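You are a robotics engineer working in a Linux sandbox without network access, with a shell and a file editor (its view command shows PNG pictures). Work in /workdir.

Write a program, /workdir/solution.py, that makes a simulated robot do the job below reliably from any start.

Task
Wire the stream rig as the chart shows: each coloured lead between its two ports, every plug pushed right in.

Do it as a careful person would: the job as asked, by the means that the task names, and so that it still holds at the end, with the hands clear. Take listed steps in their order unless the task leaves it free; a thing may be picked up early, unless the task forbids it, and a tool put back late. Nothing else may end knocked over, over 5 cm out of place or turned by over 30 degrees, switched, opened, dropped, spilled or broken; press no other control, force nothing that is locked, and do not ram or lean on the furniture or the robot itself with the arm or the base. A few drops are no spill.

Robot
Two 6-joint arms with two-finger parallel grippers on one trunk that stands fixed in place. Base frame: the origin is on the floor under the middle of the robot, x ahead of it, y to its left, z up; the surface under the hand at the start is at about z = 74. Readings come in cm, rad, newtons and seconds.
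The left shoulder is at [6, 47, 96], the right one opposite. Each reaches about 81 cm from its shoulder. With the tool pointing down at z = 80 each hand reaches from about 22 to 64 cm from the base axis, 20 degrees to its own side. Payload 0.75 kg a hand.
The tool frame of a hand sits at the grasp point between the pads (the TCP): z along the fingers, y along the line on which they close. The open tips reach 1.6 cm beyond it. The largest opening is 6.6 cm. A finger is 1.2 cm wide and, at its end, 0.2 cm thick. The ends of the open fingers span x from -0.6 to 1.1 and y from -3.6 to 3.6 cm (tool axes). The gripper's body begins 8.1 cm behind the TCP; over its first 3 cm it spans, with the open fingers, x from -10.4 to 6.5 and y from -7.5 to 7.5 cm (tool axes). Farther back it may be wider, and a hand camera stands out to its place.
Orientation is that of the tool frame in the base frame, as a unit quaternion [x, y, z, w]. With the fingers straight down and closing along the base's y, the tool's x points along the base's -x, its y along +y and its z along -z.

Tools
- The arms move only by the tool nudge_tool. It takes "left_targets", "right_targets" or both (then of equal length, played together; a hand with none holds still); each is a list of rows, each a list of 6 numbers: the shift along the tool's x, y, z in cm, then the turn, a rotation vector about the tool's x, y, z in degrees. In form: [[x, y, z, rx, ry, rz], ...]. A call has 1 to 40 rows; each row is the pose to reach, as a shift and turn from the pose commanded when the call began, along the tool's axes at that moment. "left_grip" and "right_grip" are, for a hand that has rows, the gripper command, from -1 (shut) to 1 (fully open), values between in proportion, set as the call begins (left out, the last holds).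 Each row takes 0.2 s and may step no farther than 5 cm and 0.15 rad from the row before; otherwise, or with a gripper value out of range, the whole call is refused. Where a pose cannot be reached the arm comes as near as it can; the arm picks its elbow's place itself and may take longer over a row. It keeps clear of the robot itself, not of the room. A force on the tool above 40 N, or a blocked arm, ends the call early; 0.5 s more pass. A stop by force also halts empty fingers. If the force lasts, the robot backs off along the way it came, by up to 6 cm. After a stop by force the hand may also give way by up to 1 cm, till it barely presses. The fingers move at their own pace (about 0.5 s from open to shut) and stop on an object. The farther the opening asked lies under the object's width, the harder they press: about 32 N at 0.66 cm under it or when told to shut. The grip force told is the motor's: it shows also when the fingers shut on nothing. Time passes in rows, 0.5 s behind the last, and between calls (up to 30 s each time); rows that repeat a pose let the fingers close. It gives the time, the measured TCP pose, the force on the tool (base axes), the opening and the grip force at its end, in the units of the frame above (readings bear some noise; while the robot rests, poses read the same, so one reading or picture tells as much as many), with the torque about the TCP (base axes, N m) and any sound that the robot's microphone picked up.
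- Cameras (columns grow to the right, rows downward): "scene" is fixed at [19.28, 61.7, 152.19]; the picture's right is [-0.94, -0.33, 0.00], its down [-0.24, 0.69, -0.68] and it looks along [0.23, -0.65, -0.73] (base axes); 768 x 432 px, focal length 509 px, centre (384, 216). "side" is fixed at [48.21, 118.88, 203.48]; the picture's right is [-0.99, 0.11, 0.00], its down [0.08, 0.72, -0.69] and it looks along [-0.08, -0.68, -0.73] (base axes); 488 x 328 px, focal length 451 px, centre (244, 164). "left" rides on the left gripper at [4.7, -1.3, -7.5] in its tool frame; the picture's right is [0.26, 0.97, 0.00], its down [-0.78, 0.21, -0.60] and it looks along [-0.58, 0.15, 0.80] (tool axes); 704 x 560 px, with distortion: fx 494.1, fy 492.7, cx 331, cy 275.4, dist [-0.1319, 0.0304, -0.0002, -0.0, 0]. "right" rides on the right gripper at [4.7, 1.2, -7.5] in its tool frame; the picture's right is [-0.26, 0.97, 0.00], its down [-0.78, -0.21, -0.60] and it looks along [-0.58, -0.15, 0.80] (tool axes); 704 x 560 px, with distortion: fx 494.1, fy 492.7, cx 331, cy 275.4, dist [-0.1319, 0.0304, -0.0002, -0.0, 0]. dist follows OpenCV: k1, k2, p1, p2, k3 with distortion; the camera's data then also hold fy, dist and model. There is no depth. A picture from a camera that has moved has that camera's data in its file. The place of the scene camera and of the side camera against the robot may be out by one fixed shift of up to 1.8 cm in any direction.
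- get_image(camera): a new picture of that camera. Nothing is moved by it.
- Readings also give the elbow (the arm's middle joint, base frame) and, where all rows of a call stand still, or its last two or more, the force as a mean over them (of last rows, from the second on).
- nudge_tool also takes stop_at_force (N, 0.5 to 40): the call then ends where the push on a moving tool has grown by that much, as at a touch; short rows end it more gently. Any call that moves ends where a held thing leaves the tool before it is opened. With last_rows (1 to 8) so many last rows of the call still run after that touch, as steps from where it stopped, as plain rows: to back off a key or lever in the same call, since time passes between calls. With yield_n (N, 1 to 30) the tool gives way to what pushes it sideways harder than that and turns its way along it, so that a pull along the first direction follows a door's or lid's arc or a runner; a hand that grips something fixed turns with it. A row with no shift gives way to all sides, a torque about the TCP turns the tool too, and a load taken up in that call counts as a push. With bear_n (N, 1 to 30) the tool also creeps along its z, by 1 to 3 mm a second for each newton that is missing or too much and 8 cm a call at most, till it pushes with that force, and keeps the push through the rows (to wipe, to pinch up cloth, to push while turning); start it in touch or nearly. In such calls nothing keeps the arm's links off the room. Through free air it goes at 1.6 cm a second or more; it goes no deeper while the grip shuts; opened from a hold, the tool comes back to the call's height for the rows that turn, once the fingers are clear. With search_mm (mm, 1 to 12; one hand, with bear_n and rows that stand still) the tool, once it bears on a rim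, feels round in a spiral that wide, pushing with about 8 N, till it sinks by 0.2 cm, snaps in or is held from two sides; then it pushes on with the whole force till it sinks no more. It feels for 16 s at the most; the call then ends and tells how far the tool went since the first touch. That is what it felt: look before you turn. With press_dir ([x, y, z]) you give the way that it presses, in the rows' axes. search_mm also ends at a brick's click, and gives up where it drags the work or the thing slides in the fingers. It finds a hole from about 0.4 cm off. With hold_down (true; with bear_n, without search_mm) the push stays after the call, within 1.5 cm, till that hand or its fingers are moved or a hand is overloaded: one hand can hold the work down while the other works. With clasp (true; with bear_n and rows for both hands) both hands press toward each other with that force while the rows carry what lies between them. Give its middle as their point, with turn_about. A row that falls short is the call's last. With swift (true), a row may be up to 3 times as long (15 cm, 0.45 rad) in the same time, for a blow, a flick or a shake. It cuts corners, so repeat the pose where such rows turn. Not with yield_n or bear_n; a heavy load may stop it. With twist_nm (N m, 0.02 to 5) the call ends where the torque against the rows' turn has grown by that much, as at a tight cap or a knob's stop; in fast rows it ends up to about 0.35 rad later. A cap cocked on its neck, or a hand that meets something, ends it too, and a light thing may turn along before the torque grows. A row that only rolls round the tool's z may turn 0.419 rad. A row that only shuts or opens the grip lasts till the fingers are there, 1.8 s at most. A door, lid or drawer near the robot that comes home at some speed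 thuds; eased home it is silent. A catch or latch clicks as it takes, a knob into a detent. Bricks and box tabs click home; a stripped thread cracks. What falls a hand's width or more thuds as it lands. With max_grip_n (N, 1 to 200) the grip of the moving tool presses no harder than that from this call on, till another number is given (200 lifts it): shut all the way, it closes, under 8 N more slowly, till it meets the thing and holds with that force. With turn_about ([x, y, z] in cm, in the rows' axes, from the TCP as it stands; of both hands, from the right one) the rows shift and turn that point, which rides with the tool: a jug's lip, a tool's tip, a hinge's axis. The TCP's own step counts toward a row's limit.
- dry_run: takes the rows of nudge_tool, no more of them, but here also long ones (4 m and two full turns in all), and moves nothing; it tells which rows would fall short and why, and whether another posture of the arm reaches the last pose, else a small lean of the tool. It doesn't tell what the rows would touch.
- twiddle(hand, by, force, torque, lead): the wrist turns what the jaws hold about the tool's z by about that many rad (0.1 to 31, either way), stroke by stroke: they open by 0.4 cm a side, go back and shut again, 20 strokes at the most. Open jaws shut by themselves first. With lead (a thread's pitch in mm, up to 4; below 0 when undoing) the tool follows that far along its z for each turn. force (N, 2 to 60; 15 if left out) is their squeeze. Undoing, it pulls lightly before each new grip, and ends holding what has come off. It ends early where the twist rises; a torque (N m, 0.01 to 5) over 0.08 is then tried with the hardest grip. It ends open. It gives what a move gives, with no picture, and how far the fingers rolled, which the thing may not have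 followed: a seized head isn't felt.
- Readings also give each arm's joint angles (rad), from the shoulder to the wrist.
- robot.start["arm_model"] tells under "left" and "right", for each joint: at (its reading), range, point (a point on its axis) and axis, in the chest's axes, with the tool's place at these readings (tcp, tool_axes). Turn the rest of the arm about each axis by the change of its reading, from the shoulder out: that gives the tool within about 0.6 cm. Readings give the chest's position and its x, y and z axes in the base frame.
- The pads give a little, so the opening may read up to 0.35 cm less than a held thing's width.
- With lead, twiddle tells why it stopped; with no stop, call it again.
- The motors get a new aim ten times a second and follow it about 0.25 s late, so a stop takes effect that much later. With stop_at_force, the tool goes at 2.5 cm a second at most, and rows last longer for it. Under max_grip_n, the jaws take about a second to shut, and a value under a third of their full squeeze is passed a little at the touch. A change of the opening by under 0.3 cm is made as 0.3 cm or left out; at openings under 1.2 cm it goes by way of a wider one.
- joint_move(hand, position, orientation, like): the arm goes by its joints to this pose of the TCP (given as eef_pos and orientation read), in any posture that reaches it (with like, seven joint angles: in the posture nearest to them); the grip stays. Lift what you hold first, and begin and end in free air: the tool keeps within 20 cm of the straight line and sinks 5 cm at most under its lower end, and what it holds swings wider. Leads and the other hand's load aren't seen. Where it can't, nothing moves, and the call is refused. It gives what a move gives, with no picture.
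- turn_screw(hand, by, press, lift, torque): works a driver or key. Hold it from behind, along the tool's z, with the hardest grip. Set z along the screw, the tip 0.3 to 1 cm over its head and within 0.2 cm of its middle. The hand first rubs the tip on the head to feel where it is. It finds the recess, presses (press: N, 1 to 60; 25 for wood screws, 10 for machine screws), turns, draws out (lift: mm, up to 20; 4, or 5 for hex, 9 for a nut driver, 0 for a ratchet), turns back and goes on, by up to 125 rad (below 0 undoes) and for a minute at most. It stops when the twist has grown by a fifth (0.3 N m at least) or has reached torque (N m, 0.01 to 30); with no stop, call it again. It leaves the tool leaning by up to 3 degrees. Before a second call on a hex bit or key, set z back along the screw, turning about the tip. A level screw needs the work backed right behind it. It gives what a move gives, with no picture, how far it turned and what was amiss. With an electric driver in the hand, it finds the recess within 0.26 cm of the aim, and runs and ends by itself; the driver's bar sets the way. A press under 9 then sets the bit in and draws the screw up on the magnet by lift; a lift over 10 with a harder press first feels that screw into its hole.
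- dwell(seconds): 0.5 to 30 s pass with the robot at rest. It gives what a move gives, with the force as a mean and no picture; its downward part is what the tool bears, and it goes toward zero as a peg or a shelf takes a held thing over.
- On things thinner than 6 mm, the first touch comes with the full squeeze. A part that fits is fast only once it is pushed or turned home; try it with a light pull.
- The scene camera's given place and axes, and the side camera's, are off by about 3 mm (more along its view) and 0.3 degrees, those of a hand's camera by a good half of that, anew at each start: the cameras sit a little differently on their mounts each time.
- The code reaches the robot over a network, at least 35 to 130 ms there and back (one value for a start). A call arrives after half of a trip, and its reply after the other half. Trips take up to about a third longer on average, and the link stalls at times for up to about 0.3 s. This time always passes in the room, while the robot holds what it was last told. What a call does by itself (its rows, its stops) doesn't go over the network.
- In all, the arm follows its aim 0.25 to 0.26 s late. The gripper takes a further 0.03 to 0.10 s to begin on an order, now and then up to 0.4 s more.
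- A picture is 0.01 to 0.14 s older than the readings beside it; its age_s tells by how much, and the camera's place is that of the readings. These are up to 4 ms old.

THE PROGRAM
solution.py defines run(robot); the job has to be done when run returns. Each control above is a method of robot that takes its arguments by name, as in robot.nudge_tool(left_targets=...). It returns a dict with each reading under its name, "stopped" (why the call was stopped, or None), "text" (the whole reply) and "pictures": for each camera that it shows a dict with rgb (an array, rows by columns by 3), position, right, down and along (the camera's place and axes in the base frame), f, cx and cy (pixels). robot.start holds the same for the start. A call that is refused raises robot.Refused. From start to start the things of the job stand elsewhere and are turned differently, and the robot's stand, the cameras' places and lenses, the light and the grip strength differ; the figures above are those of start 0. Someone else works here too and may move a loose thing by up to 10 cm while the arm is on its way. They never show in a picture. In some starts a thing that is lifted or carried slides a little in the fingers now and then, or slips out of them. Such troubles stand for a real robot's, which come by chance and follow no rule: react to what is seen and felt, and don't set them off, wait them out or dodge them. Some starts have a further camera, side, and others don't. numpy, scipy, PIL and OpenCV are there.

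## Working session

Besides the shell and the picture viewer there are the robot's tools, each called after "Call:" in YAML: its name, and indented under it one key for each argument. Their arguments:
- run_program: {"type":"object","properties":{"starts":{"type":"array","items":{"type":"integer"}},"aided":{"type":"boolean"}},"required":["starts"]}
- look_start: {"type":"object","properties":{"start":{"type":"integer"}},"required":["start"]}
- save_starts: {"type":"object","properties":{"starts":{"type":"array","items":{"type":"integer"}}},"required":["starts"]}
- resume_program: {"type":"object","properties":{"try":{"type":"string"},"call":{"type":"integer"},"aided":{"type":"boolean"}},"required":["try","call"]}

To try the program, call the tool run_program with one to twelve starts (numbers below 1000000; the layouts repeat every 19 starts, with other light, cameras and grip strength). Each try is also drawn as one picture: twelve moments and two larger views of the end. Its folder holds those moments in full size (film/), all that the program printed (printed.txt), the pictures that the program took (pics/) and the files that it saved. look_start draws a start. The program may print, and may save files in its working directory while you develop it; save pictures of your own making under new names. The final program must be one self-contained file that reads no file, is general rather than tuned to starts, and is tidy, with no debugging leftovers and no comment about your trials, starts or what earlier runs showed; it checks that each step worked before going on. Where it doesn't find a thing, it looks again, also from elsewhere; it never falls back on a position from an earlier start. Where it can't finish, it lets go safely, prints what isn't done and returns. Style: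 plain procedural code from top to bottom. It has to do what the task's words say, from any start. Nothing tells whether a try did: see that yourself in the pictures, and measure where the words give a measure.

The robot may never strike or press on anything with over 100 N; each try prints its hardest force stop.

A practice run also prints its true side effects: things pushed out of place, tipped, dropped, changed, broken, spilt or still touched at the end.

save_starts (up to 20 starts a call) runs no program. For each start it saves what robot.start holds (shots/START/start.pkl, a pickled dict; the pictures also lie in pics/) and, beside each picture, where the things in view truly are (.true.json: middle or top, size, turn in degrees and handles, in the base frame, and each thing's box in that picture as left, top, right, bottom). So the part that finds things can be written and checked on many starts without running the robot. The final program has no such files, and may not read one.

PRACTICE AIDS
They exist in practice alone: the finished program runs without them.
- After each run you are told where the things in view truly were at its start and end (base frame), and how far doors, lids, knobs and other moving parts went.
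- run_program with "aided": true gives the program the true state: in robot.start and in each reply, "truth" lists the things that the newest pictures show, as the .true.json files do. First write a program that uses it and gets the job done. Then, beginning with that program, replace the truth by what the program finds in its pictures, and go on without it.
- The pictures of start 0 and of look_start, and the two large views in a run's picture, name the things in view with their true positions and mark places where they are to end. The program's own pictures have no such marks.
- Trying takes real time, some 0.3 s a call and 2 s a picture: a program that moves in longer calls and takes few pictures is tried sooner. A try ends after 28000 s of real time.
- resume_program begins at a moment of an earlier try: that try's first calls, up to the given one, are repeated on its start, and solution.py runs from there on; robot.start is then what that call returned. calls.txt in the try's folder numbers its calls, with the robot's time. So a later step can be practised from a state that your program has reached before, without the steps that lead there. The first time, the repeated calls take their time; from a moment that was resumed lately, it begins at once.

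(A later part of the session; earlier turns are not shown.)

```bash
cd /workdir; cat src/6_job.py
```

```text
CHART_SCALE = 0.531
CARRY_Z = 11.0
HOME = 0.15
STEPS = 45


def read_chart(views):
    """The colour of the lead at each port, from the row of plug marks on the chart; None if it can't be made out."""
    z, y = np.meshgrid(np.arange(14, 40, 0.1), np.arange(-40, 40, 0.1), indexing="ij")
    wall = np.dstack([np.full(z.shape, WALL_X), y, z])
    totals, counts = np.zeros((len(HUES), *z.shape)), np.zeros(z.shape)
    for view in views:
        _, across, up = np.moveaxis(plane_points(view["camera"], 0, WALL_X), 2, 0)
        view = tint(view, (abs(across) < 18) & (up > 12) & (up < 26))
        pixels = project(view["camera"], wall)
        seen = sample(view["free"], pixels) > 0.99
        totals += [sample(view[colour], pixels) * seen for colour in HUES]
        counts += seen
    covers = np.array([cv2.blur(total / np.maximum(counts, 1), (5, 15)) for total in totals])
    ink, unseen = covers.max(0), cv2.blur(np.float32(counts == 0), (5, 15))
    marks = np.int32(np.round([10 * CHART_SCALE * port["y"] for port in PORTS]))
    gaps = (marks[1:] + marks[:-1]) // 2
    score = np.mean([np.roll(ink, -k, 1) for k in marks], 0) - np.mean([np.roll(ink + unseen, -k, 1) for k in gaps], 0)
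    row, column = np.unravel_index(score[:, 200:-200].argmax(), score[:, 200:-200].shape)
    found = covers[:, row, column + 200 + marks]
    wiring = [list(HUES)[k] for k in found.argmax(0)]
    pairs = [[port["kind"] for port, lead in zip(PORTS, wiring) if lead == colour] for colour in set(wiring)]
    clear = (found.max(0) - np.sort(found, 0)[-2]).min() > 0.3
    return wiring if clear and all(len(kinds) == 2 and kinds[0] == kinds[1] for kinds in pairs) else None


def first_reachable(job, hand, poses):
    return next((pose for pose in poses if np.isfinite(strain(job, hand, pose, 6.6))), None)


def view_from(job, hand, x, y, z, tilt):
    """A picture from about this place, or from the nearest one that the hand can reach."""
    pose = first_reachable(job, hand, (frame(attitude(np.radians(tilt + more), -0.25 * SIDE[hand]), [x, y + SIDE[hand] * aside, z])
                                       for aside in range(0, 40, 3) for more in (0, 10, -10)))
    if pose is None:
        raise Amiss(f"the {hand} hand can't get to its lookout")
    take_turn(job, hand)
    travel(job, hand, pose, 6.6)
    return look(job, hand)


def find_bearings(job):
    """Finds the rig, learns each arm's errors and reads the chart."""
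    for hand in HANDS:
        look(job, hand)
    walls = []
    for attempt in range(3):
        for hand in HANDS:
            side = SIDE[hand]
            for x, y, z, tilt in ((-18, 12, 29, 0), (-15, 5, 14, 35), (-18, 30, 29, 0)):
                view_from(job, hand, x - 2 * attempt, side * (y + 3 * attempt), z, tilt)
            walls.append(view_from(job, hand, -15 + 2 * attempt, side * (8 + 3 * attempt), 36 - 3 * attempt, 52))
        wiring = read_chart(walls) or read_chart(walls[-2:])
        if wiring and all(sum(sighting[0] == hand for sighting in job.sightings) >= 3 for hand in HANDS):
            job.wiring = wiring
            return
    raise Amiss("the rig or its chart can't be made out")


def ports_of(job, colour):
    return [port for port, lead in enumerate(job.wiring) if lead == colour]


def seated(job, port):
    return {"colour": job.wiring[port], "kind": PORTS[port]["kind"], "pose": seat(port, job.gaps.get(port, 0)), "port": port}


def hold(kind, tilt, lift=0.2):
    """The hand's pose in the plug's frame: the pads on the body's sides, their lowest corner a little above its underside."""
    sine, cosine, size = np.sin(tilt), np.cos(tilt), PLUGS[kind]
    z = lift - size["tall"] / 2 + 1.6 * cosine + max(0.76 * sine, -0.26 * sine)
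    depth = (z - 0.25 * sine - 0.1) / cosine
    return frame(attitude(tilt), [0.25 * cosine - depth * sine - size["long"] / 2 - 0.2, 0, z])


def upright(plug):
    """The plug's pose without its roll, and no lower than the table."""
    yaw, pitch, _ = Rotation.from_matrix(plug["pose"][:3, :3]).as_euler("ZYX")
    position = plug["pose"][:3, 3] + [0, 0, max(0, PLUGS[plug["kind"]]["tall"] / 2 - middle(plug)[2])]
    return frame(Rotation.from_euler("ZY", [yaw, pitch]).as_matrix(), position)


def lookout(grasp):
    return raised(grasp @ frame(position=[1.0, 0, -7.0]), 8.0)


def brushing(job, grasp, opening):
    """How deep the hand would reach into the plugs that are in their ports."""
    points = apply(grasp, hand_points(opening))
    depths = [np.min([points[:, 0] + 4.2, 1.2 - abs(points[:, 1] - PORTS[port]["y"]), 1.0 - abs(points[:, 2] - PORT_Z)], 0).max() for port in job.gaps]
    return max([0] + depths)


def choose_grip(job, plug, target, hands=HANDS):
    """The cheapest hand and tilt with which the plug can be both taken and brought to the target pose."""
    kind, best = plug["kind"], (np.inf, None, None)
    wide = PLUGS[kind]["wide"]
    for hand in hands:
        for tilt in np.radians([15, 10, 20, 25, 30, 35, 40, 45, 0, -10]):
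            grasp, end = upright(plug) @ hold(kind, tilt), target @ hold(kind, tilt)
            cost = 3 * abs(tilt - np.radians(17)) + 6 * brushing(job, grasp, wide + 1.2) * (grasp[2, 3] < PORT_Z)
            for pose, opening in ((end, wide), (grasp, wide + 1.4), (lookout(grasp), 6.6), (raised(grasp, CARRY_Z), wide),
                                  (raised(frame(position=[-3, 0, 0]) @ end, CARRY_Z), wide)):
                cost += strain(job, hand, pose, opening) if cost < best[0] else 0
            if cost < best[0]:
                best = (cost, hand, tilt)
    return best


def gap_at(job, view, port, outs):
    """How far the plug stands out of its port in this picture; None if no plug is seen there."""
    near = np.linalg.norm(view["camera"][:3, 3] - seat(port)[:3, 3]) < 30
    spread = np.diag([0.6, 0.06, 0.04, 0.02, 0.02, 0.02]) ** 2
    fits = [fit_plug(view, job.wiring[port], PORTS[port]["kind"], seat(port, out), spread, (14, 8, 5, 4) if near else (5, 4)) for out in outs]
    fit = max(fits, key=lambda fit: fit["match"])
    return -fit["pose"][0, 3] if fit["match"] > 0.55 and fit["seen"] > 0.4 else None


def inspect(job, port):
    """Looks closely at a port and notes how far its plug stands out, or that none is in it; likewise for the ports beside it."""
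    plug = seated(job, port)
    _, hand, tilt = choose_grip(job, plug, plug["pose"])
    if hand is None:
        raise Amiss(f"{PORTS[port]['name']} is out of reach")
    take_turn(job, hand)
    job.checked.discard(port)
    for aside in (0, 3):
        travel(job, hand, frame(position=[0, aside * SIDE[hand], aside]) @ lookout(seat(port) @ hold(plug["kind"], tilt)), 6.6)
        view = tint(look(job, hand))
        for other in [port] + [other for other in job.gaps if 0 < abs(PORTS[other]["y"] - PORTS[port]["y"]) < 5]:
            gap = gap_at(job, view, other, np.arange(0, PLUGS[PORTS[other]["kind"]]["tip"], 0.5))
            if gap is not None and (other == port or gap < HOME):
                job.gaps[other] = gap
                job.checked.add(other)
        if port in job.checked:
            return view
    job.gaps.pop(port, None)
    return view


def without_seated(job, view):
    hidden = np.zeros(SIZE[::-1], np.uint8)
    for port in job.gaps:
        corners = apply(seated(job, port)["pose"], np.vstack(PARTS[PORTS[port]["kind"]][:2]) * [1, 1.2, 1.2])
        if ((corners - view["camera"][:3, 3]) @ view["camera"][:3, 2]).min() > 1:
            cv2.fillPoly(hidden, [cv2.convexHull(np.int32(project(view["camera"], corners)))], 1)
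    return view | {"clear": view["clear"] & (hidden == 0)}


def note_plugs(job, views):
    """Brings the loose plugs up to date; those not seen stay where they were, with little worth. Gives the colours that lack one."""
    views, lacking = [without_seated(job, view) for view in views], []
    for colour in sorted(set(job.wiring)):
        ports = [port for port in ports_of(job, colour) if port not in job.gaps]
        fits = [fit for view in views for fit in find_plugs(view, colour, PORTS[ports[0]]["kind"])] if ports else []
        for fit in fits:
            fit["worth"] -= 0.25 * sum(blank == colour and np.linalg.norm(middle(fit) - spot) < 2 for blank, spot in job.blanks)
        known = [plug | {"worth": min(plug["worth"], 0.62)} for plug in job.loose.get(colour, [])]
        job.loose[colour] = best_plugs(fits + known, len(ports))
        lacking += [colour] * (len(job.loose[colour]) < len(ports))
    return lacking


def search(job, colour):
    """Looks for this lead's plugs: in its ports, then over the table from nearer by, and from other places each time."""
    job.searches += 1
    for port in set(ports_of(job, colour)) - set(job.gaps):
        if colour not in note_plugs(job, [inspect(job, port)]):
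            return
    near = np.mean([middle(plug)[1] for plug in job.loose[colour]] or [PORTS[port]["y"] for port in ports_of(job, colour)])
    x, aside, z, tilt = ((-22, 4, 24, 0), (-15, 0, 22, 10), (-20, -5, 16, 25))[job.searches % 3]
    for y in sorted(np.array([32, 11, -11, -32]) + aside, key=lambda y: abs(y - near)):
        view = view_from(job, "left" if y + rig_pose(job)[1, 3] > 0 else "right", x, y, z, tilt)
        if colour not in note_plugs(job, [tint(view)]):
            return


def survey(job):
    """Looks down on the table with both hands: are the seated plugs still in, and how do the leads lie? Leaves out leads not found."""
    for hand in HANDS:
        park(job, hand)
    views = [tint(look(job, hand)) for hand in HANDS]
    for port in set(job.gaps) - job.checked:
        gap = gap_at(job, views[PORTS[port]["y"] < 0], port, [job.gaps[port]])
        if gap is None or gap > 0.45:
            inspect(job, port)
    lacking = note_plugs(job, views)
    if lacking:
        search(job, lacking[job.searches // 3 % len(lacking)])
    plugs = []
    for colour, loose in job.loose.items():
        loose = sorted(loose, key=lambda plug: middle(plug)[1])
        if len(loose) == sum(port not in job.gaps for port in ports_of(job, colour)):
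            plugs += [seated(job, port) if port in job.gaps else loose.pop() | {"port": port} for port in ports_of(job, colour)]
    for plug in plugs:
        eye = views[int(middle(plug)[1] < 0)]["camera"][:3, 3]
        plug["root"] = (eye + (tail(plug) - eye) * (eye[2] - 0.45) / (eye[2] - tail(plug)[2]))[:2]
    return describe_table(views, plugs)


def crowding(table, colour):
    """How much of the table round each cell is taken by the other leads."""
    return cv2.blur(np.float32(np.max([cover for other, cover in table.covers.items() if other != colour], 0)), (17, 17))


def resting_place(job, table, plug, place):
    """A pose for the plug near this place (x, y, yaw) on the table: in reach, and as free of other leads as can be."""
    steps = np.array([(x, y, -share * place[2]) for x in (0, -1.5, 1.5, -3, -5) for y in (0, -1, 1, -2, 2) for share in (0, 0.4, 0.8)])
    costs = 3 * crowding(table, plug["colour"])[cell_of(place + steps)] + abs(steps) @ [0.08, 0.12, 0.8]
    best = (np.inf, None)
    for k in np.argsort(costs)[:50]:
        there = plug | {"pose": lying(plug["kind"], *place + steps[k])}
        if costs[k] < best[0]:
            cost = costs[k] + 0.3 * choose_grip(job, plug, there["pose"])[0] + 0.1 * min(choose_grip(job, there, seat(plug["port"]))[0], 20)
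            best = min(best, (cost, there["pose"]), key=lambda option: option[0])
    return best[1]


def find_again(job, plug, hand, tilt):
    """Goes over the plug; gives it as it is seen from there, and the picture."""
    take_turn(job, hand)
    colour, spot = plug["colour"], middle(plug)
    travel(job, hand, lookout(upright(plug) @ hold(plug["kind"], tilt)), 6.6)
    view = without_seated(job, tint(look(job, hand)))
    fits = find_plugs(view, colour, plug["kind"]) + [fit_lying(view, colour, plug["kind"], *spot[:2], heading(plug["pose"]))]
    found = best_plugs([fit for fit in fits if np.linalg.norm(middle(fit) - spot) < 2.5], 1)
    job.loose[colour] = [other for other in job.loose[colour] if np.linalg.norm(middle(other) - spot) > 1] + found
    if not found:
        job.blanks.append((colour, spot))
        raise Amiss(f"the {colour} plug is not where it was seen")
    return plug | found[0], view


def finger_room(view, plug):
    """How far the left and the right finger may stand off the plug's sides without landing on something else."""
    reaches = np.arange(0.3, 1.7, 0.1)
    zone = finger_zone(plug, reaches)
    taken = sample(obstacles(view, HUES), project(view["camera"], zone)).reshape(zone.shape[:3]).max(2) > 0.5
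    return np.clip(np.where(taken.any(1), reaches[taken.argmax(1)], 2) / 2 - 0.1, 0.3, 0.7)


def overlay(view, plug):
    """If other leads lie over the plug: where shut fingers get in under them (else None), and how far to draw it back before lifting it."""
    size, bore = PLUGS[plug["kind"]], HOLES[plug["kind"]][0] / 2
    ahead, across = np.meshgrid(np.arange(-4, 6, 0.1), np.arange(-4, 4.01, 0.1), indexing="ij")
    points = apply(upright(plug), np.dstack([ahead - size["long"] / 2, across, np.full(ahead.shape, size["tall"] / 2 + 0.2)]))
    others = obstacles(view, set(HUES) - {plug["colour"]})
    taken = (sample(others, project(view["camera"], points)) > 0.5) & ((ahead < size["long"] / 2 - 0.5) | (abs(across) > bore + 0.2))
    end, over = size["long"] / 2 + size["tip"], taken & (abs(across) < size["wide"] / 2 + 0.3)
    distance = np.hypot(1.3 * ahead, across) + 9 * cv2.dilate(np.uint8(taken), np.ones((17, 11), np.uint8))
    entry = np.array([ahead.flat[distance.argmin()], across.flat[distance.argmin()], 0]) if (over & (abs(ahead) < 0.9)).sum() > 10 else None
    over &= (ahead > -0.9) & (ahead < end)
    crossed = min((over & (across > 0.1)).sum(), (over & (across < -0.1)).sum()) > 3
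    return entry, end + 0.7 - max(0, ahead[over].min()) if crossed else 0


def take_hold(job, hand, plug, tilt, room, entry=None, lift=0.2):
    """Grips the plug by the sides of its body; with an entry, the fingers come down there shut and part what lies on the plug."""
    colour, size = plug["colour"], PLUGS[plug["kind"]]
    grasp = upright(plug) @ frame(position=[0, (room[0] - room[1]) / 2, 0]) @ hold(plug["kind"], tilt, lift)
    if entry is None:
        settle(job, hand, raised(grasp, grasp[2, 3] + 2.0), 0.2, opening=size["wide"] + sum(room))
    else:
        above = raised(grasp, grasp[2, 3] + size["tall"] + 0.15 - lift)
        beside = frame(position=upright(plug)[:3, :3] @ entry) @ above
        go(job, hand, raised(beside, beside[2, 3] + 3.5), opening=0)
        for pose in (beside, above):
            settle(job, hand, pose, 0.15, 2, 1.2)
        grip(job, hand, size["wide"] + sum(room))
    left = settle(job, hand, grasp, 0.2, 2, 1.2)
    if left > 0.6 or not -0.3 < grip(job, hand, 0) - size["wide"] < 0.1:
        let_go(job, hand, size["wide"])
        raise Amiss(f"the {colour} plug was not gripped properly")
    held = inverse(tool_pose(job, hand)) @ upright(plug)
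    job.held = plug | {"hand": hand, "pose": frame(attitude(np.arctan2(held[2, 0], -held[0, 0])).T, held[:3, 3] * [1, 0, 1])}


def let_go(job, hand, wide):
    grip(job, hand, wide + 1.1)
    job.held = None
    go(job, hand, shifted(tool_pose(job, hand), np.r_[-0.5, 0, 3, 0, 0, 0]), 1.5)


def carrying(job, pose):
    """The hand's pose at which the held plug has this pose."""
    return pose @ inverse(job.held["pose"])


def see_held(job):
    """A picture of the plug in the fingers. Gives its true pose and the correction from true poses to the arm's reckoning."""
    hand, colour, kind, held = (job.held[key] for key in ("hand", "colour", "kind", "pose"))
    if job.reading[f"{hand}_width"] < PLUGS[kind]["wide"] - 0.5:
        raise Amiss(f"the {colour} plug slipped out")
    view = tint(look(job, hand))
    tool = view["camera"] @ inverse(mount(job, hand))
    axes = np.kron(np.eye(2), (tool @ held)[:3, :3])
    spread = axes @ np.diag([0.5, 0.2, 0.3, 0.015, 0.06, 0.012]) ** 2 @ axes.T
    fits = [fit_plug(view, colour, kind, tool @ held, spread, (20, 10, 5, 4))]
    if fits[0]["match"] < 0.8:
        fits += [fit_plug(view, colour, kind, tool @ held @ frame(turn([0, pitch, 0]), [x, 0, -1.5 * pitch]), spread, (20, 10, 5, 4))
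                 for x in (-0.7, 0, 0.7) for pitch in (-0.25, 0, 0.25)]
    best = max(fits, key=lambda fit: fit["match"])
    if best["match"] < 0.55:
        raise Amiss(f"the {colour} plug can't be made out in the fingers")
    job.held["pose"] = inverse(tool) @ best["pose"]
    return best["pose"], tool_pose(job, hand) @ inverse(tool)


def tip_of(job, trim):
    """Where the held plug's tip is, from its port's mouth."""
    pose = inverse(trim) @ tool_pose(job, job.held["hand"]) @ job.held["pose"]
    return apply(pose, [PLUGS[job.held["kind"]]["tip"], 0, 0]) - seat(job.held["port"])[:3, 3]


def before_port(job, distance):
    """The hand's pose with the plug's tip this far from its port, on a slant along which no joint has to turn back."""
    slant = 0.12 * max(0, distance - 0.6)
    pose = seat(job.held["port"], PLUGS[job.held["kind"]]["tip"] + distance)
    return carrying(job, shifted(pose, np.r_[0, -SIDE[job.held["hand"]] * slant, slant, 0, 0, 0]))


def line_up(job, aim):
    """Creeps up to the port and sets the tip into its mouth; gives the correction of poses and the joints' lag."""
    hand = job.held["hand"]
    go(job, hand, before_port(job, 3.2), 1.5)
    senses = np.sign(angles_for(job, hand, before_port(job, 0)) - angles_for(job, hand, before_port(job, 2)))
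    lag = creep(job, hand, before_port(job, 1.9), senses * PLAY, senses, 1.0)
    lag = creep(job, hand, before_port(job, 1.3), lag, senses, 0.6)
    trim = frame(position=aim) @ see_held(job)[1]
    if not np.isfinite(strain(job, hand, carrying(job, seat(job.held["port"])), PLUGS[job.held["kind"]]["wide"] - 0.3, 0.05)):
        raise Amiss(f"the {job.held['colour']} plug sits badly in the fingers")
    for distance, gain in ((0.8, 0.5), (0.35, 0.5), (-0.3, 0)):
        lag = creep(job, hand, trim @ before_port(job, distance), lag, senses, gain)
    return trim, lag


def shove(job, trim, lag):
    """Pushes the held plug straight in, harder as long as it stands still; True if it was heard to snap home."""
    hand, tip = job.held["hand"], PLUGS[job.held["kind"]]["tip"]
    force, depth = 3, tip_of(job, trim)[0]
    for _ in range(14):
        if "snap" in job.reading["text"] or force > (12 if depth < 0.3 else 29):
            break
        goal = trim @ before_port(job, -min(tip, max(depth, 0) + 0.6))
        press(job, hand, goal, job.held["pose"][:3, 3], force, lag)
        before, depth = depth, tip_of(job, trim)[0]
        force = force + 5 if depth - before < 0.2 else max(3, force - 2)
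    return "snap" in job.reading["text"]


def plug_in(job, entered):
    """Pushes the held plug home, lining it up anew as often as it sticks, and lets go of it."""
    hand, port, size = job.held["hand"], job.held["port"], PLUGS[job.held["kind"]]
    aim, jams = np.zeros(3), 0
    for _ in range(8):
        trim, lag = (see_held(job)[1], job.lag[hand]) if entered else line_up(job, aim)
        snapped = shove(job, trim, lag)
        pose = seat(port) if snapped else see_held(job)[0]
        go(job, hand, tool_pose(job, hand), 0.7)
        if pose[0, 3] > -HOME:
            job.gaps[port] = 0
            return let_go(job, hand, size["wide"])
        miss = apply(pose, [size["tip"], 0, 0]) - seat(port)[:3, 3]
        jams += miss[0] > 0.45
        entered = miss[0] > 0.45 and not entered
        if not entered:
            aim = np.clip(aim - 0.5 * miss * [0, 1, 1], -0.25, 0.25)
            go(job, hand, shifted(tool_pose(job, hand), np.r_[-miss[0] - 1.2, 0, 0, 0, 0, 0]), 1.0)
            if jams > 3 or jams > 1 and miss[0] > size["tip"] - 0.6:
                break
    raise Amiss(f"the {job.held['colour']} plug did not go into {PORTS[port]['name']}")


def put_down(job, place=None):
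    """Lays the held plug on the table, at the given place or else under the hand and clear of the rig."""
    plug, hand = job.held, job.held["hand"]
    if job.reading[f"{hand}_width"] > 0.5:
        now = tool_pose(job, hand) @ plug["pose"]
        place = lying(plug["kind"], min(now[0, 3] - 1.5, -9), now[1, 3], heading(now)) if place is None else place
        goal = carrying(job, place)
        swing(job, hand, raised(goal, tool_pose(job, hand)[2, 3]))
        settle(job, hand, raised(goal, goal[2, 3] + 0.15), 0.3, 2, 1.5)
        job.loose[plug["colour"]].append(plug | {"pose": place, "worth": 0.62})
    let_go(job, hand, PLUGS[plug["kind"]]["wide"])


def tug(job, table, plug):
    """Pinches the cable behind a plug that can't be taken as it lies, and draws the plug straight and into the open by it."""
    line = table.lines[plug["colour"]][0][2:-2][::1 if plug["port"] == ports_of(job, plug["colour"])[0] else -1]
    crowd, shift, best = crowding(table, plug["colour"]), -6 if middle(plug)[0] > -14 else 4, (np.inf, None, None, None, None)
    for k in range(10, 70, 5):
        (x, y), course = line[k], np.arctan2(*(line[k - 3] - line[k + 3])[::-1])
        for yaw in (course, course + np.pi):
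            start, end = lying("JACK", x, y, yaw), lying("JACK", max(x + shift, -24), y, yaw - np.clip(course, -1, 1))
            cost, hand, tilt = choose_grip(job, {"kind": "JACK", "pose": start}, end)
            best = min(best, (cost + 10 * crowd[cell_of(line[k])] + k / 20, hand, tilt, start, end), key=lambda option: option[0])
    _, hand, tilt, start, end = best
    if hand is None:
        raise Amiss(f"the {plug['colour']} lead is out of reach")
    take_turn(job, hand)
    job.checked.clear()
    travel(job, hand, start @ hold("JACK", tilt, 2.0), 1.8)
    settle(job, hand, start @ hold("JACK", tilt, 0.1), 0.2, 2, 1.2)
    if 0.2 < grip(job, hand, 0) < 0.8:
        go(job, hand, end @ hold("JACK", tilt, 0.6), 1.0)
    let_go(job, hand, 0.7)


def move_plug(job, table, plug, place):
    """Takes a loose plug to its port or to the given place on the table; one that is hard to take is first laid better."""
    colour, port = plug["colour"], plug["port"]
    awkward, y = job.misses[port] % 3, middle(plug)[1]
    if place is None and (awkward or choose_grip(job, plug, seat(port))[1] is None):
        y += np.clip(PORTS[port]["y"] - y, -3, 3)
        place = np.array([resting_x(job, y), y, 0.5 * heading(plug["pose"])])
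    target = seat(port) if place is None else resting_place(job, table, plug, place)
    if target is None or awkward == 2 or abs(plug["pose"][2, 2]) < 0.5 and not awkward:
        job.misses[port] += 1
        return tug(job, table, plug)
    plug, view = find_again(job, plug, *choose_grip(job, plug, target)[1:])
    job.misses[port] += 1
    _, hand, tilt = choose_grip(job, plug, target, [view["hand"]])
    if hand is None:
        raise Amiss(f"the {colour} plug is out of reach")
    entry, back = overlay(view, plug)
    job.checked.clear()
    take_hold(job, hand, plug, tilt, finger_room(view, plug), entry, 0.6 if awkward else 0.2)
    job.misses[port] = 0
    job.loose[colour] = [other for other in job.loose[colour] if np.linalg.norm(middle(other) - middle(plug)) > 1]
    if back:
        go(job, hand, frame(position=upright(plug)[:3, :3] @ [-back, 0, 0.1]) @ tool_pose(job, hand), 1.5)
    go(job, hand, raised(tool_pose(job, hand), CARRY_Z), 2.0)
    if place is not None:
        job.shifts[port] += 1
        return put_down(job, target)
    swing(job, hand, raised(before_port(job, 4), CARRY_Z))
    plug_in(job, False)
    inspect(job, port)


def push_again(job, port):
    """Takes hold of a plug that stands out of its port and pushes it home."""
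    inspect(job, port)
    if job.gaps.get(port, 0) > HOME:
        plug = seated(job, port)
        _, hand, tilt = choose_grip(job, plug, seat(port))
        if hand is None:
            raise Amiss(f"{PORTS[port]['name']} is out of reach")
        take_turn(job, hand)
        travel(job, hand, lookout(plug["pose"] @ hold(plug["kind"], tilt)))
        take_hold(job, hand, plug, tilt, (0.55, 0.55))
        del job.gaps[port]
        job.checked.clear()
        plug_in(job, True)
        inspect(job, port)


def next_step(job):
    """Does whatever comes next; True once every plug has been seen to be home."""
    ajar = [port for port, gap in job.gaps.items() if gap > HOME]
    unchecked = sorted(set(job.gaps) - job.checked)
    if job.wiring is None:
        find_bearings(job)
    elif ajar:
        push_again(job, ajar[0])
    elif len(job.gaps) < len(PORTS):
        table = survey(job)
        for plug, place in plan(job, table)[:1]:
            move_plug(job, table, plug, place)
    elif unchecked:
        inspect(job, unchecked[unchecked[1:2] == [unchecked[0] + 1]])
    else:
        return True


def recover(job):
    """Lays down what is held, or else just lets go of it."""
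    if job.held:
        hand = job.held["hand"]
        try:
            put_down(job)
        except Amiss:
            grip(job, hand, 3.2)
            job.held = None


def withdraw(job):
    """Takes both hands up and clear of the work."""
    for hand in HANDS:
        try:
            park(job, hand)
        except Amiss as trouble:
            print(f"The {hand} hand could not be parked: {trouble}.")


def run(robot):
    job = SimpleNamespace(robot=robot, reading=robot.start, arms={hand: load_arm(robot.start, hand) for hand in HANDS},
                          lag={hand: np.zeros(6) for hand in HANDS}, errors=np.zeros(28), doubt=np.diag(PRIOR ** 2), sightings=[],
                          wiring=None, gaps={}, checked=set(), loose={}, blanks=[], held=None, misses=Counter(), shifts=Counter(), searches=0)
    done, last_trouble = False, None
    for _ in range(STEPS):
        try:
            done = next_step(job)
        except Amiss as trouble:
            last_trouble = trouble
            recover(job)
        if done:
            break
    withdraw(job)
    if done:
        print("Every plug was seen to be home in its port.")
    else:
        print("Not done:", ", ".join(port["name"] for k, port in enumerate(PORTS) if job.gaps.get(k, 1) > HOME) or "the last check",
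              f"(last trouble: {last_trouble}).")
```

```bash
cd /workdir; cat src/5_plan.py; cat dev/exp4.py; cat src/debug_tail.py; cat build.sh
```

```text
LAID_X, LAID_SPAN, DRAG_SPAN = -11.0, 7.0, 16.5
PLACES = np.arange(-39, 39.1, 1.5)
BEAM = 200


def reach_costs(job, x, y, yaw=0.0, leans=((5.5, 0), (9.5, 0.05), (14, 0.3)), rise=0):
    """A rough cost for holding something at these places, for each hand and lean (the last axis)."""
    costs = []
    for hand in HANDS:
        shoulder = apply(inverse(rig_pose(job)), job.arms[hand]["points"][1])
        for back, awkward in leans:
            stretch = np.hypot(np.hypot(x - back * np.cos(yaw) - shoulder[0], y - back * np.sin(yaw) - shoulder[1]), rise)
            costs.append(awkward + np.where(stretch < 59, np.maximum(0, stretch - 55) ** 2 / 12, 12))
    return np.stack(costs, -1)


def hemmed(state, rig, x, y):
    """How badly the seated plugs and the cables that hang from them hem in a plug that lies at this place, for each state."""
    near = np.clip((x + 8) / 3, 0, 1)[:, None]
    return ((1.5 + 4.5 * near) * np.clip(1 - abs(y[:, None] - rig.homes) / (2.8 + 2.7 * near), 0, 1) * state["seated"]).sum(1)


def overlap(first, second):
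    return np.maximum(0, np.minimum(first[..., 1], second[..., 1]) - np.maximum(first[..., 0], second[..., 0]))


def unfinished(state):
    return ~(state["seated"][:, ::2] & state["seated"][:, 1::2])


def pulling(span, outward):
    """The cost of seating a lead's first plug, by how far it then is from its mate and how far it moves away from it."""
    return 0.14 * np.maximum(0, span - DRAG_SPAN) + 0.3 * (span > DRAG_SPAN) + 0.8 * np.clip(-outward - 1, 0, 10)


def outlook(state, rig):
    """A rough cost of what lies ahead: leads that are out of place, that cover others or that lie where others are to go."""
    y, extent, waiting = state["y"], state["extent"], ~(state["seated"][:, ::2] | state["seated"][:, 1::2])
    pulls = pulling((rig.homes - y[:, np.arange(len(rig.homes)) ^ 1]) * rig.ends, (rig.homes - y) * rig.ends)
    pairs = waiting[..., None] & waiting[:, None] & ~np.eye(waiting.shape[1], dtype=bool)
    in_way = np.minimum(overlap(extent[:, :, None], rig.beds) / 3, 1) * pairs
    return ((np.minimum(np.minimum(pulls[:, ::2], pulls[:, 1::2]), 1.2) * waiting).sum(1) + 0.4 * np.minimum(in_way, in_way.swapaxes(1, 2)).sum((1, 2))
            + 0.3 * in_way.max(2).sum(1) + 0.5 * (state["under"].any(2) & waiting).sum(1))


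def branch(states, allowed):
    """A copy of a state for each move that is allowed in it, and the moves."""
    parent, *move = np.nonzero(allowed)
    return {key: values[parent] for key, values in states.items()}, np.arange(len(parent)), *move


def lay(state, rig, lead, extent, move):
    """Notes a move after which this lead lies uppermost, across this stretch of the table; gives how far it overlaps each unfinished lead."""
    rows = np.arange(len(lead))
    covered = overlap(extent[:, None], state["extent"])
    covered[rows, lead] = 0
    state["extent"][rows, lead], state["moved"][rows, lead] = extent, True
    state["under"][rows, lead], state["under"][rows, :, lead] = False, covered > 1.8
    state["moves"][rows, (state["moves"][..., 0] < 0).argmax(1)] = move
    return covered * unfinished(state)


def seatings(job, rig, states):
    """All states that seating one more plug leads to."""
    state, rows, plug = branch(states, ~states["seated"])
    x, y, yaw, seated = (state[key] for key in ("x", "y", "yaw", "seated"))
    lead, mate, end, home = plug // 2, plug ^ 1, rig.ends[plug], rig.homes[plug]
    first, span, fresh = ~seated[rows, mate], (home - y[rows, mate]) * end, ~state["moved"][rows, lead]
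    reach = reach_costs(job, x[rows, plug], y[rows, plug], yaw[rows, plug]) + rig.at_port[plug]
    state["cost"] += (np.minimum(reach.min(1), rig.at_port[plug].min(1) + 2) + hemmed(state, rig, x[rows, plug], y[rows, plug])
                      + first * (pulling(span, (home - y[rows, plug]) * end) + (seated[:, ::2] ^ seated[:, 1::2]).sum(1))
                      + fresh * (rig.awkward[plug] + (rig.crowded[plug] * ~state["moved"]).sum(1))
                      + (state["under"][rows, lead] * (0.7 + 3 * unfinished(state))).sum(1))
    rest = np.clip(span, LAID_SPAN - 1, DRAG_SPAN)
    ahead = np.minimum(x[rows, mate] - 0.45 * (x[rows, plug] + 1.4), np.minimum(-3, np.sqrt(225 - (rest - 2) ** 2) - 16))
    for values, new in ((x, ahead), (y, home - end * rest), (yaw, -end * np.clip(0.075 * rest - 0.045 * ahead - 0.35, 0, 1.05))):
        values[rows, mate] = np.where(first, new, values[rows, mate])
    y[rows, plug], seated[rows, plug] = home, True
    before, after = state["extent"][rows, lead], np.sort(np.c_[home, y[rows, mate]], 1) + [-1.5, 1.5]
    swept = overlap(np.c_[np.minimum(before, after)[:, 0], np.maximum(before, after)[:, 1]][:, None], state["extent"]) * unfinished(state)
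    swept[rows, lead] = 0
    covered = lay(state, rig, lead, after, np.c_[plug, np.full(len(plug), np.nan)])
    state["cost"] += (0.6 * np.minimum(covered, 4) + 0.12 * first[:, None] * np.minimum(swept, 8)).sum(1)
    return state | {"total": state["cost"] + outlook(state, rig)}


def carryings(job, rig, states):
    """All states that carrying one whole lead to another place leads to."""
    seated = states["seated"]
    free = ~(seated[:, ::2] | seated[:, 1::2]) & (~(seated[:, ::2] ^ seated[:, 1::2]).any(1) | ~states["moved"].any(1))[:, None]
    state, rows, lead, place = branch(states, free[..., None] & np.isfinite(PLACES))
    plugs, goal, fresh = 2 * lead[:, None] + [0, 1], PLACES[place], ~state["moved"][rows, lead]
    x, y, sides = np.full(len(lead), LAID_X), state["y"][rows[:, None], plugs].mean(1), goal[:, None] + [LAID_SPAN / 2, -LAID_SPAN / 2]
    reach = reach_costs(job, x, y, leans=((14, 0),), rise=17) + rig.at_place[place]
    state["cost"] += (1 + reach.min(1) + fresh * rig.tiresome[lead] + sum(hemmed(state, rig, x, side) for side in sides.T) / 2
                      + 0.05 * np.maximum(0, abs(goal) - 35) + (state["under"][rows, lead] * (2 + 4 * unfinished(state))).sum(1))
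    for key, new in (("x", LAID_X), ("y", sides), ("yaw", 0)):
        state[key][rows[:, None], plugs] = new
    covered = lay(state, rig, lead, sides[:, ::-1] + [-1.2, 1.2], np.c_[2 * lead, goal])
    state["cost"] += np.minimum(0.3 * covered, 1.2).sum(1)
    return state | {"total": state["cost"] + outlook(state, rig)}


def best_states(groups, count):
    """The cheapest of these states, leaving out those that are nearly alike."""
    states = {key: np.concatenate([group[key] for group in groups]) for key in groups[0]}
    order = np.argsort(states["total"])
    traits = np.c_[(states["y"][:, ::2] / 4).round(), states["seated"], states["moved"]][order]
    keep = order[np.sort(np.unique((traits @ np.sin(np.arange(traits.shape[1]) + 1)).round(6), return_index=True)[1])[:count]]
    return {key: values[keep] for key, values in states.items()}


def plan(job, table):
    """The moves that wire the rig without burying or tangling a lead: (plug, None) seats a plug, (plug, y) carries its lead to y."""
    plugs = table.plugs
    homes = np.float32([PORTS[plug["port"]]["y"] for plug in plugs])
    x, y, _ = np.float32([[middle(plug) for plug in plugs]]).transpose(2, 0, 1)
    yaw = np.float32([[heading(plug["pose"]) for plug in plugs]])
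    rig = SimpleNamespace(homes=homes, ends=np.resize(np.int8([1, -1]), len(plugs)), beds=homes.reshape(-1, 2)[:, ::-1] + np.float32([-1.5, 1.5]),
                          at_port=reach_costs(job, -1.4, homes), at_place=reach_costs(job, LAID_X, PLACES, leans=((14, 0),), rise=17), crowded=table.crowded,
                          awkward=np.array([1.2 * job.misses[plug["port"]] + 2 * (abs(plug["pose"][2, 2]) < 0.5) for plug in plugs]) + 4 * (abs(yaw[0]) > 1.75),
                          tiresome=np.array([0.5 * job.carries[plug["colour"]] for plug in plugs[::2]]))
    states = {"x": x, "y": y, "yaw": yaw, "extent": np.float32([[(line[:, 1].min() - 0.6, line[:, 1].max() + 0.6) for line in table.lines.values()]]),
              "seated": np.array([[plug["port"] in job.gaps for plug in plugs]]), "moved": np.zeros((1, len(plugs) // 2), bool),
              "under": table.under[None], "cost": np.zeros(1), "moves": np.full((1, 5 * len(plugs), 2), -1, np.float32)}
    while not states["seated"].all():
        wired = [seatings(job, rig, states)]
        for _ in range(4):
            states = best_states([carryings(job, rig, states)], BEAM // 3)
            wired.append(seatings(job, rig, states))
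        states = best_states(wired, BEAM)
    job.plan_cost = states["total"][0] if "total" in states else 0
    return [(plugs[int(plug)], None if np.isnan(y) else y) for plug, y in states["moves"][0] if plug >= 0]

def find_pinch(view, colour, spot, course):
    """The place and direction near this spot at which the cable lies freest."""
    u, v = np.meshgrid(*[np.arange(-45, 46) * 0.1] * 2, indexing="ij")
    pixels = project(view["camera"], np.dstack([spot[0] + u, spot[1] + v, np.full(u.shape, 0.3)]))
    own, others = sample(obstacles(view, [colour]), pixels), sample(obstacles(view, set(HUES) - {colour}), pixels)
    best, near = (-np.inf, None), np.s_[30:61, 30:61]
    for yaw in course + np.arange(-6, 7) * 0.1:
        ahead, across = abs(u * np.cos(yaw) + v * np.sin(yaw))[near], abs(v * np.cos(yaw) - u * np.sin(yaw))[near]
        core, zone = (ahead < 1) & (across < 0.25), (ahead < 0.9) & (across < 1.2)
        flank = zone & (across > 0.4)
        score = (cv2.filter2D(own, -1, np.float32(core / core.sum() - 2 * flank / flank.sum())) - 4 * cv2.filter2D(others, -1, np.float32(zone / zone.sum()))
                 - 0.1 * np.hypot(u, v) - 9 * (np.hypot(u, v) > 3))
        k = score.argmax()
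        best = max(best, (score.flat[k], (spot[0] + u.flat[k], spot[1] + v.flat[k], yaw)), key=lambda option: option[0])
    return best


def carry(job, table, colour, offset, snap):
    line = table.lines[colour][0][2:-2]
    ends = (line[0] + line[-1]) / 2
    apex = np.linalg.norm(line - ends, axis=1).argmax()
    axis = np.arctan2(*(ends - line[apex])[::-1])
    goal = np.array([-24, np.mean([PORTS[p]["y"] for p in ports_of(job, colour)])])
    motion = frame(turn([0, 0, -axis]), [*goal, 0]) @ frame(position=[*-line[apex], 0])
    k = apex + offset
    (x, y), course = line[k], np.arctan2(*(line[k - 3] - line[k + 3])[::-1])
    best = (np.inf,)
    for yaw in (course, course + np.pi):
        for hand in HANDS:
            for tilt in np.radians([0, 15, 30]):
                grasp = lying("JACK", x, y, yaw) @ hold("JACK", tilt, 0.0)
                end = motion @ grasp
                cost = 4 * tilt + abs((yaw + np.pi) % (2 * np.pi) - np.pi) + sum(strain(job, hand, pose, 2) for pose in (grasp, lookout(grasp), raised(grasp, 26), end, raised(frame(position=[13, 0, 0]) @ end, 26)))
                best = min(best, (cost, hand, tilt, yaw, grasp), key=lambda o: o[0])
    if len(best) == 1:
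        return _t("no reach", colour)
    _, hand, tilt, yaw, grasp = best
    _t(f"== {job.reading['clock']:.0f}s carry", colour, hand, tilt, line[k], np.degrees(yaw), "axis", np.degrees(axis), "len", len(line) * .2, np.linalg.norm(ends - line[apex]))
    take_turn(job, hand)
    travel(job, hand, lookout(grasp), 6.6)
    score, (x, y, yaw) = find_pinch(tint(look(job, hand)), colour, line[k], yaw)
    _t("   pinch", score, x, y, np.degrees(yaw))
    grasp = lying("JACK", x, y, yaw) @ hold("JACK", tilt, -0.05)
    settle(job, hand, raised(grasp, grasp[2, 3] + 2), 0.2, 2, opening=1.7)
    settle(job, hand, grasp, 0.2, 2, 1.2)
    width = grip(job, hand, 0)
    _t("   width", width)
    try:
        if width > 0.2:
            go(job, hand, raised(grasp, 10), 2.0); snap()
            go(job, hand, raised(grasp, 26), 2.0); snap()
            end = motion @ grasp
            swing(job, hand, raised(frame(position=[12, 0, 0]) @ end, 26), 2.0); snap()
            go(job, hand, raised(frame(position=[10, 0, 0]) @ end, 17), 2.0); snap()
            go(job, hand, raised(frame(position=[4, 0, 0]) @ end, 10), 2.0)
            go(job, hand, raised(end, end[2, 3] + 0.6), 2.0)
    finally:
        let_go(job, hand, 0.7)


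def _main(robot):
    job = SimpleNamespace(robot=robot, reading=robot.start, arms={hand: load_arm(robot.start, hand) for hand in HANDS},
                          lag={hand: np.zeros(6) for hand in HANDS}, errors=np.zeros(28), doubt=np.diag(PRIOR ** 2), sightings=[],
                          wiring=None, gaps={}, checked=set(), loose={}, blanks=[], held=None, misses=Counter(), shifts=Counter(), searches=0)
    find_bearings(job)
    shots = []
    def snap():
        shots.append(robot.get_image(camera="scene")["pictures"]["scene"])
    for colour, offset in (("black", 0), ("yellow", 0), ("purple", 0), ("red", 15), ("orange", -20), (None, 0)):
        table = survey(job)
        _a_plan([], job, table)
        if colour in table.lines:
            try:
                carry(job, table, colour, offset, snap if colour in ("black", "purple", "red") else lambda: 0)
            except Amiss:
                pass
    pickle.dump(shots, open("shots.pkl", "wb"))
    withdraw(job)

# ---------------- development wrapper ----------------
import resource, pickle, time, sys, traceback
np.set_printoptions(precision=2, suppress=True, linewidth=200)
_LOG, _TR, _JOB, _V, _TABLES = [], open("trace.txt", "w"), [], [], []
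def _t(*a): print(*a, file=_TR, flush=True)
def _ypr(p): return np.degrees(Rotation.from_matrix(p[:3, :3]).as_euler("ZYX"))
def _wrap(name, after=None, before=None):
    f = globals()[name]
    def g(*a, **k):
        if before: before(*a, **k)
        r = f(*a, **k)
        if after: after(r, *a, **k)
        return r
    globals()[name] = g
def _caller():
    n = [f.name for f in traceback.extract_stack() if f.name not in ("g", "_caller", "<lambda>", "drive", "next_step", "<listcomp>") and not f.name.startswith("_a")]
    return "/".join(n[n.index("_run") + 2:][-3:]) if "_run" in n else ""
def _a_study(v, job, hand, pic):
    if not _JOB: _JOB.append(job)
    ok, jpg = cv2.imencode(".jpg", pic["rgb"], [cv2.IMWRITE_JPEG_QUALITY, 98, cv2.IMWRITE_JPEG_SAMPLING_FACTOR, cv2.IMWRITE_JPEG_SAMPLING_FACTOR_444])
    _LOG.append(dict(tag=_caller(), hand=hand, pic={k: x for k, x in pic.items() if k != "rgb"}, png=jpg, camera=v["camera"], tool=v["camera"] @ inverse(mount(job, hand)),
                     width=job.reading[hand + "_width"], gaps=dict(job.gaps), held=job.held and dict(job.held), fits=[], errors=job.errors.copy(), clock=job.reading["clock"]))
    v["id"] = len(_LOG) - 1
    d = step_between(v["guess"], v["camera"]) if "guess" in v else np.zeros(6)
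    _t(f"   pic {v['id']} {hand[0]} {_LOG[-1]['tag']} marks {v['marks']} {v['sure']}", d[:3])
def _a_nudge(stop, job, hand, rows, opening=None, **k):
    r = job.reading; T = tool_pose(job, hand); e = Rotation.from_matrix(T[:3, :3] @ DOWN.T).as_euler("ZXY", degrees=True)
    extra = " ".join(l for l in r["text"].split("\n") if not l.startswith(("left", "right", "chest", "clock", "stop")))
    if job.held and job.held["hand"] == hand:
        P = T @ job.held["pose"]; extra += f" | tip {apply(P, [PLUGS[job.held['kind']]['tip'], 0, 0]) - seat(job.held['port'])[:3, 3]} {_ypr(P).round(1)}"
    _t(f"      {r['clock']:.1f} {hand[0]} {_caller()}", T[:3, 3], (e * [1, 1, -1]).round(0), "F", np.round(r[hand + "_contact_force"]), "w", r[hand + "_width"], (stop or "")[:80], extra)
def _nm(p): return ("K" if p["colour"] == "black" else p["colour"][0].upper()) + ("lr"[p["port"] != _JOB[0].wiring.index(p["colour"])] if "port" in p else "")
def _pl(p): return f"{_nm(p)}({middle(p)[0]:.1f},{middle(p)[1]:.1f},{heading(p['pose']) * 57.3:.0f}{'E' * int(abs(p['pose'][2, 2]) < .5)};{p.get('worth', 0):.2f})"
def _a_note(r, job, views):
    for v in views: _LOG[v["id"]]["fits"] += [(p["kind"], p["pose"], 1) for ps in job.loose.values() for p in ps]
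    _t("   loose", " ".join(_pl(p) for ps in job.loose.values() for p in ps), "lacking", r)
_FITS = []
def _a_fit(fit, v, *a, **k): _FITS.append((v["id"], fit)); del _FITS[:-12]
def _best(n):
    k, fit = max([f for f in _FITS[-n:] if f[0] == _FITS[-1][0]], key=lambda f: f[1]["match"]); _LOG[k]["fits"].append((fit["kind"], fit["pose"], fit["match"]))
    return f"at {fit['pose'][:3, 3]} ypr {_ypr(fit['pose']).round(1)} match {fit['match']:.2f} seen {fit['seen']:.2f}"
def _a_gap(r, job, v, port, outs):
    s = _best(len(outs))
    if len(outs) > 1 or r is None or r > 0.3: _t("   gap", "near" if len(outs) > 1 else "far", job.wiring[port], port, r and round(r, 2), s)
def _a_plan(r, job, T):
    cs = [_nm(p)[0] for p in T.plugs[::2]]
    _TABLES.append(dict(plugs=T.plugs, lines=T.lines, twists=T.twists, under=T.under, crowded=T.crowded, pics=[k for k, e in enumerate(_LOG) if e["tag"].startswith("survey/look")][-2:], gaps=dict(job.gaps), clock=job.reading["clock"]))
    _t(f"   plan #{len(_TABLES) - 1} {getattr(job, 'plan_cost', 0):.1f}", " ".join(_nm(p) + ("" if y is None else ">%d" % y[1]) for p, y in r), "| tw", *[f"{cs[a]}{cs[b]}{T.twists[a, b]}" for a, b in zip(*np.nonzero(np.triu(T.twists)))],
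       "| un", *[f"{cs[a]}<{cs[b]}" for a, b in zip(*np.nonzero(T.under))])
def _a_again(r, job, plug, hand, tilt):
    _LOG[r[1]["id"]]["fits"].append((r[0]["kind"], r[0]["pose"], 1)); _t("   again", _pl(r[0]), "z", r[0]["pose"][2, 3].round(2), _ypr(r[0]["pose"]).round(0))
_wrap("study", _a_study); _wrap("nudge", _a_nudge); _wrap("note_plugs", _a_note); _wrap("fit_plug", _a_fit); _wrap("gap_at", _a_gap); _wrap("plan", _a_plan); _wrap("find_again", _a_again)
_wrap("see_held", lambda r, job: _t("   held", _best(12), "shift", (inverse(_V[0]) @ job.held["pose"])[:3, 3], _ypr(inverse(_V[0]) @ job.held["pose"]).round(1)), lambda job: _V.__setitem__(slice(None), [job.held["pose"]]))
_wrap("move_plug", before=lambda job, table, plug, y: _t(f"== {job.reading['clock']:.0f}s move", _pl(plug), "port", plug["port"], "to", None if y is None else "%d,%d,%d" % (y[0], y[1], y[2] * 57.3)))
_wrap("push_again", before=lambda job, port: _t(f"== {job.reading['clock']:.0f}s push_again", port, job.gaps[port]))
_wrap("take_hold", before=lambda job, hand, plug, tilt, room, entry=None, lift=0.2: _t("   take", hand, round(np.degrees(tilt)), np.array(room), lift))
_wrap("overlay", lambda r, view, plug: (r[0] is not None or r[1]) and _t("   overlay", view["id"], r[0] is not None and "%.1f,%.1f" % tuple(r[0][:2]), "%.1f" % r[1]))
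_wrap("tug", before=lambda job, table, plug: _t("   tug"))
_wrap("put_down", before=lambda job, place=None: _t("   put", None if place is None else "%.1f,%.1f,%d" % (*middle(job.held | {"pose": place})[:2], heading(place) * 57.3)))
_wrap("shove", lambda r, job, trim, lag: _t("   shove", job.held["port"], job.held["kind"], r))
_init = Amiss.__init__
def _amiss(self, *a): _t("!! AMISS", *a); _init(self, *a)
Amiss.__init__ = _amiss
_main = run
def _run(robot):
    t = time.time()
    try: _main(robot)
    finally:
        pickle.dump(_LOG, open("log.pkl", "wb")); pickle.dump(_TABLES, open("tables.pkl", "wb"))
        print(f"real {time.time() - t:.0f}s cpu {time.process_time():.0f}s pics {len(_LOG)} rss {resource.getrusage(resource.RUSAGE_SELF).ru_maxrss // 1024}")
        if _JOB: _t("rig", rig_pose(_JOB[0])[:3, 3], _JOB[0].errors[3], "gaps", {k: round(g, 2) for k, g in sorted(_JOB[0].gaps.items())})
run = _run
#!/bin/bash
cd /workdir
python3 - "$1" <<'PY'
import sys,glob
s="\n\n".join(open(f).read().strip("\n")+"\n" for f in sorted(glob.glob('src/[0-9]_*.py')))
open('dev/sol.py','w').write(s)
open('solution.py','w').write(s+("" if sys.argv[1]=="final" else open('src/debug_tail.py').read()))
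PY
python3 -c "import sys; sys.path.insert(0,'dev'); import sol"
```

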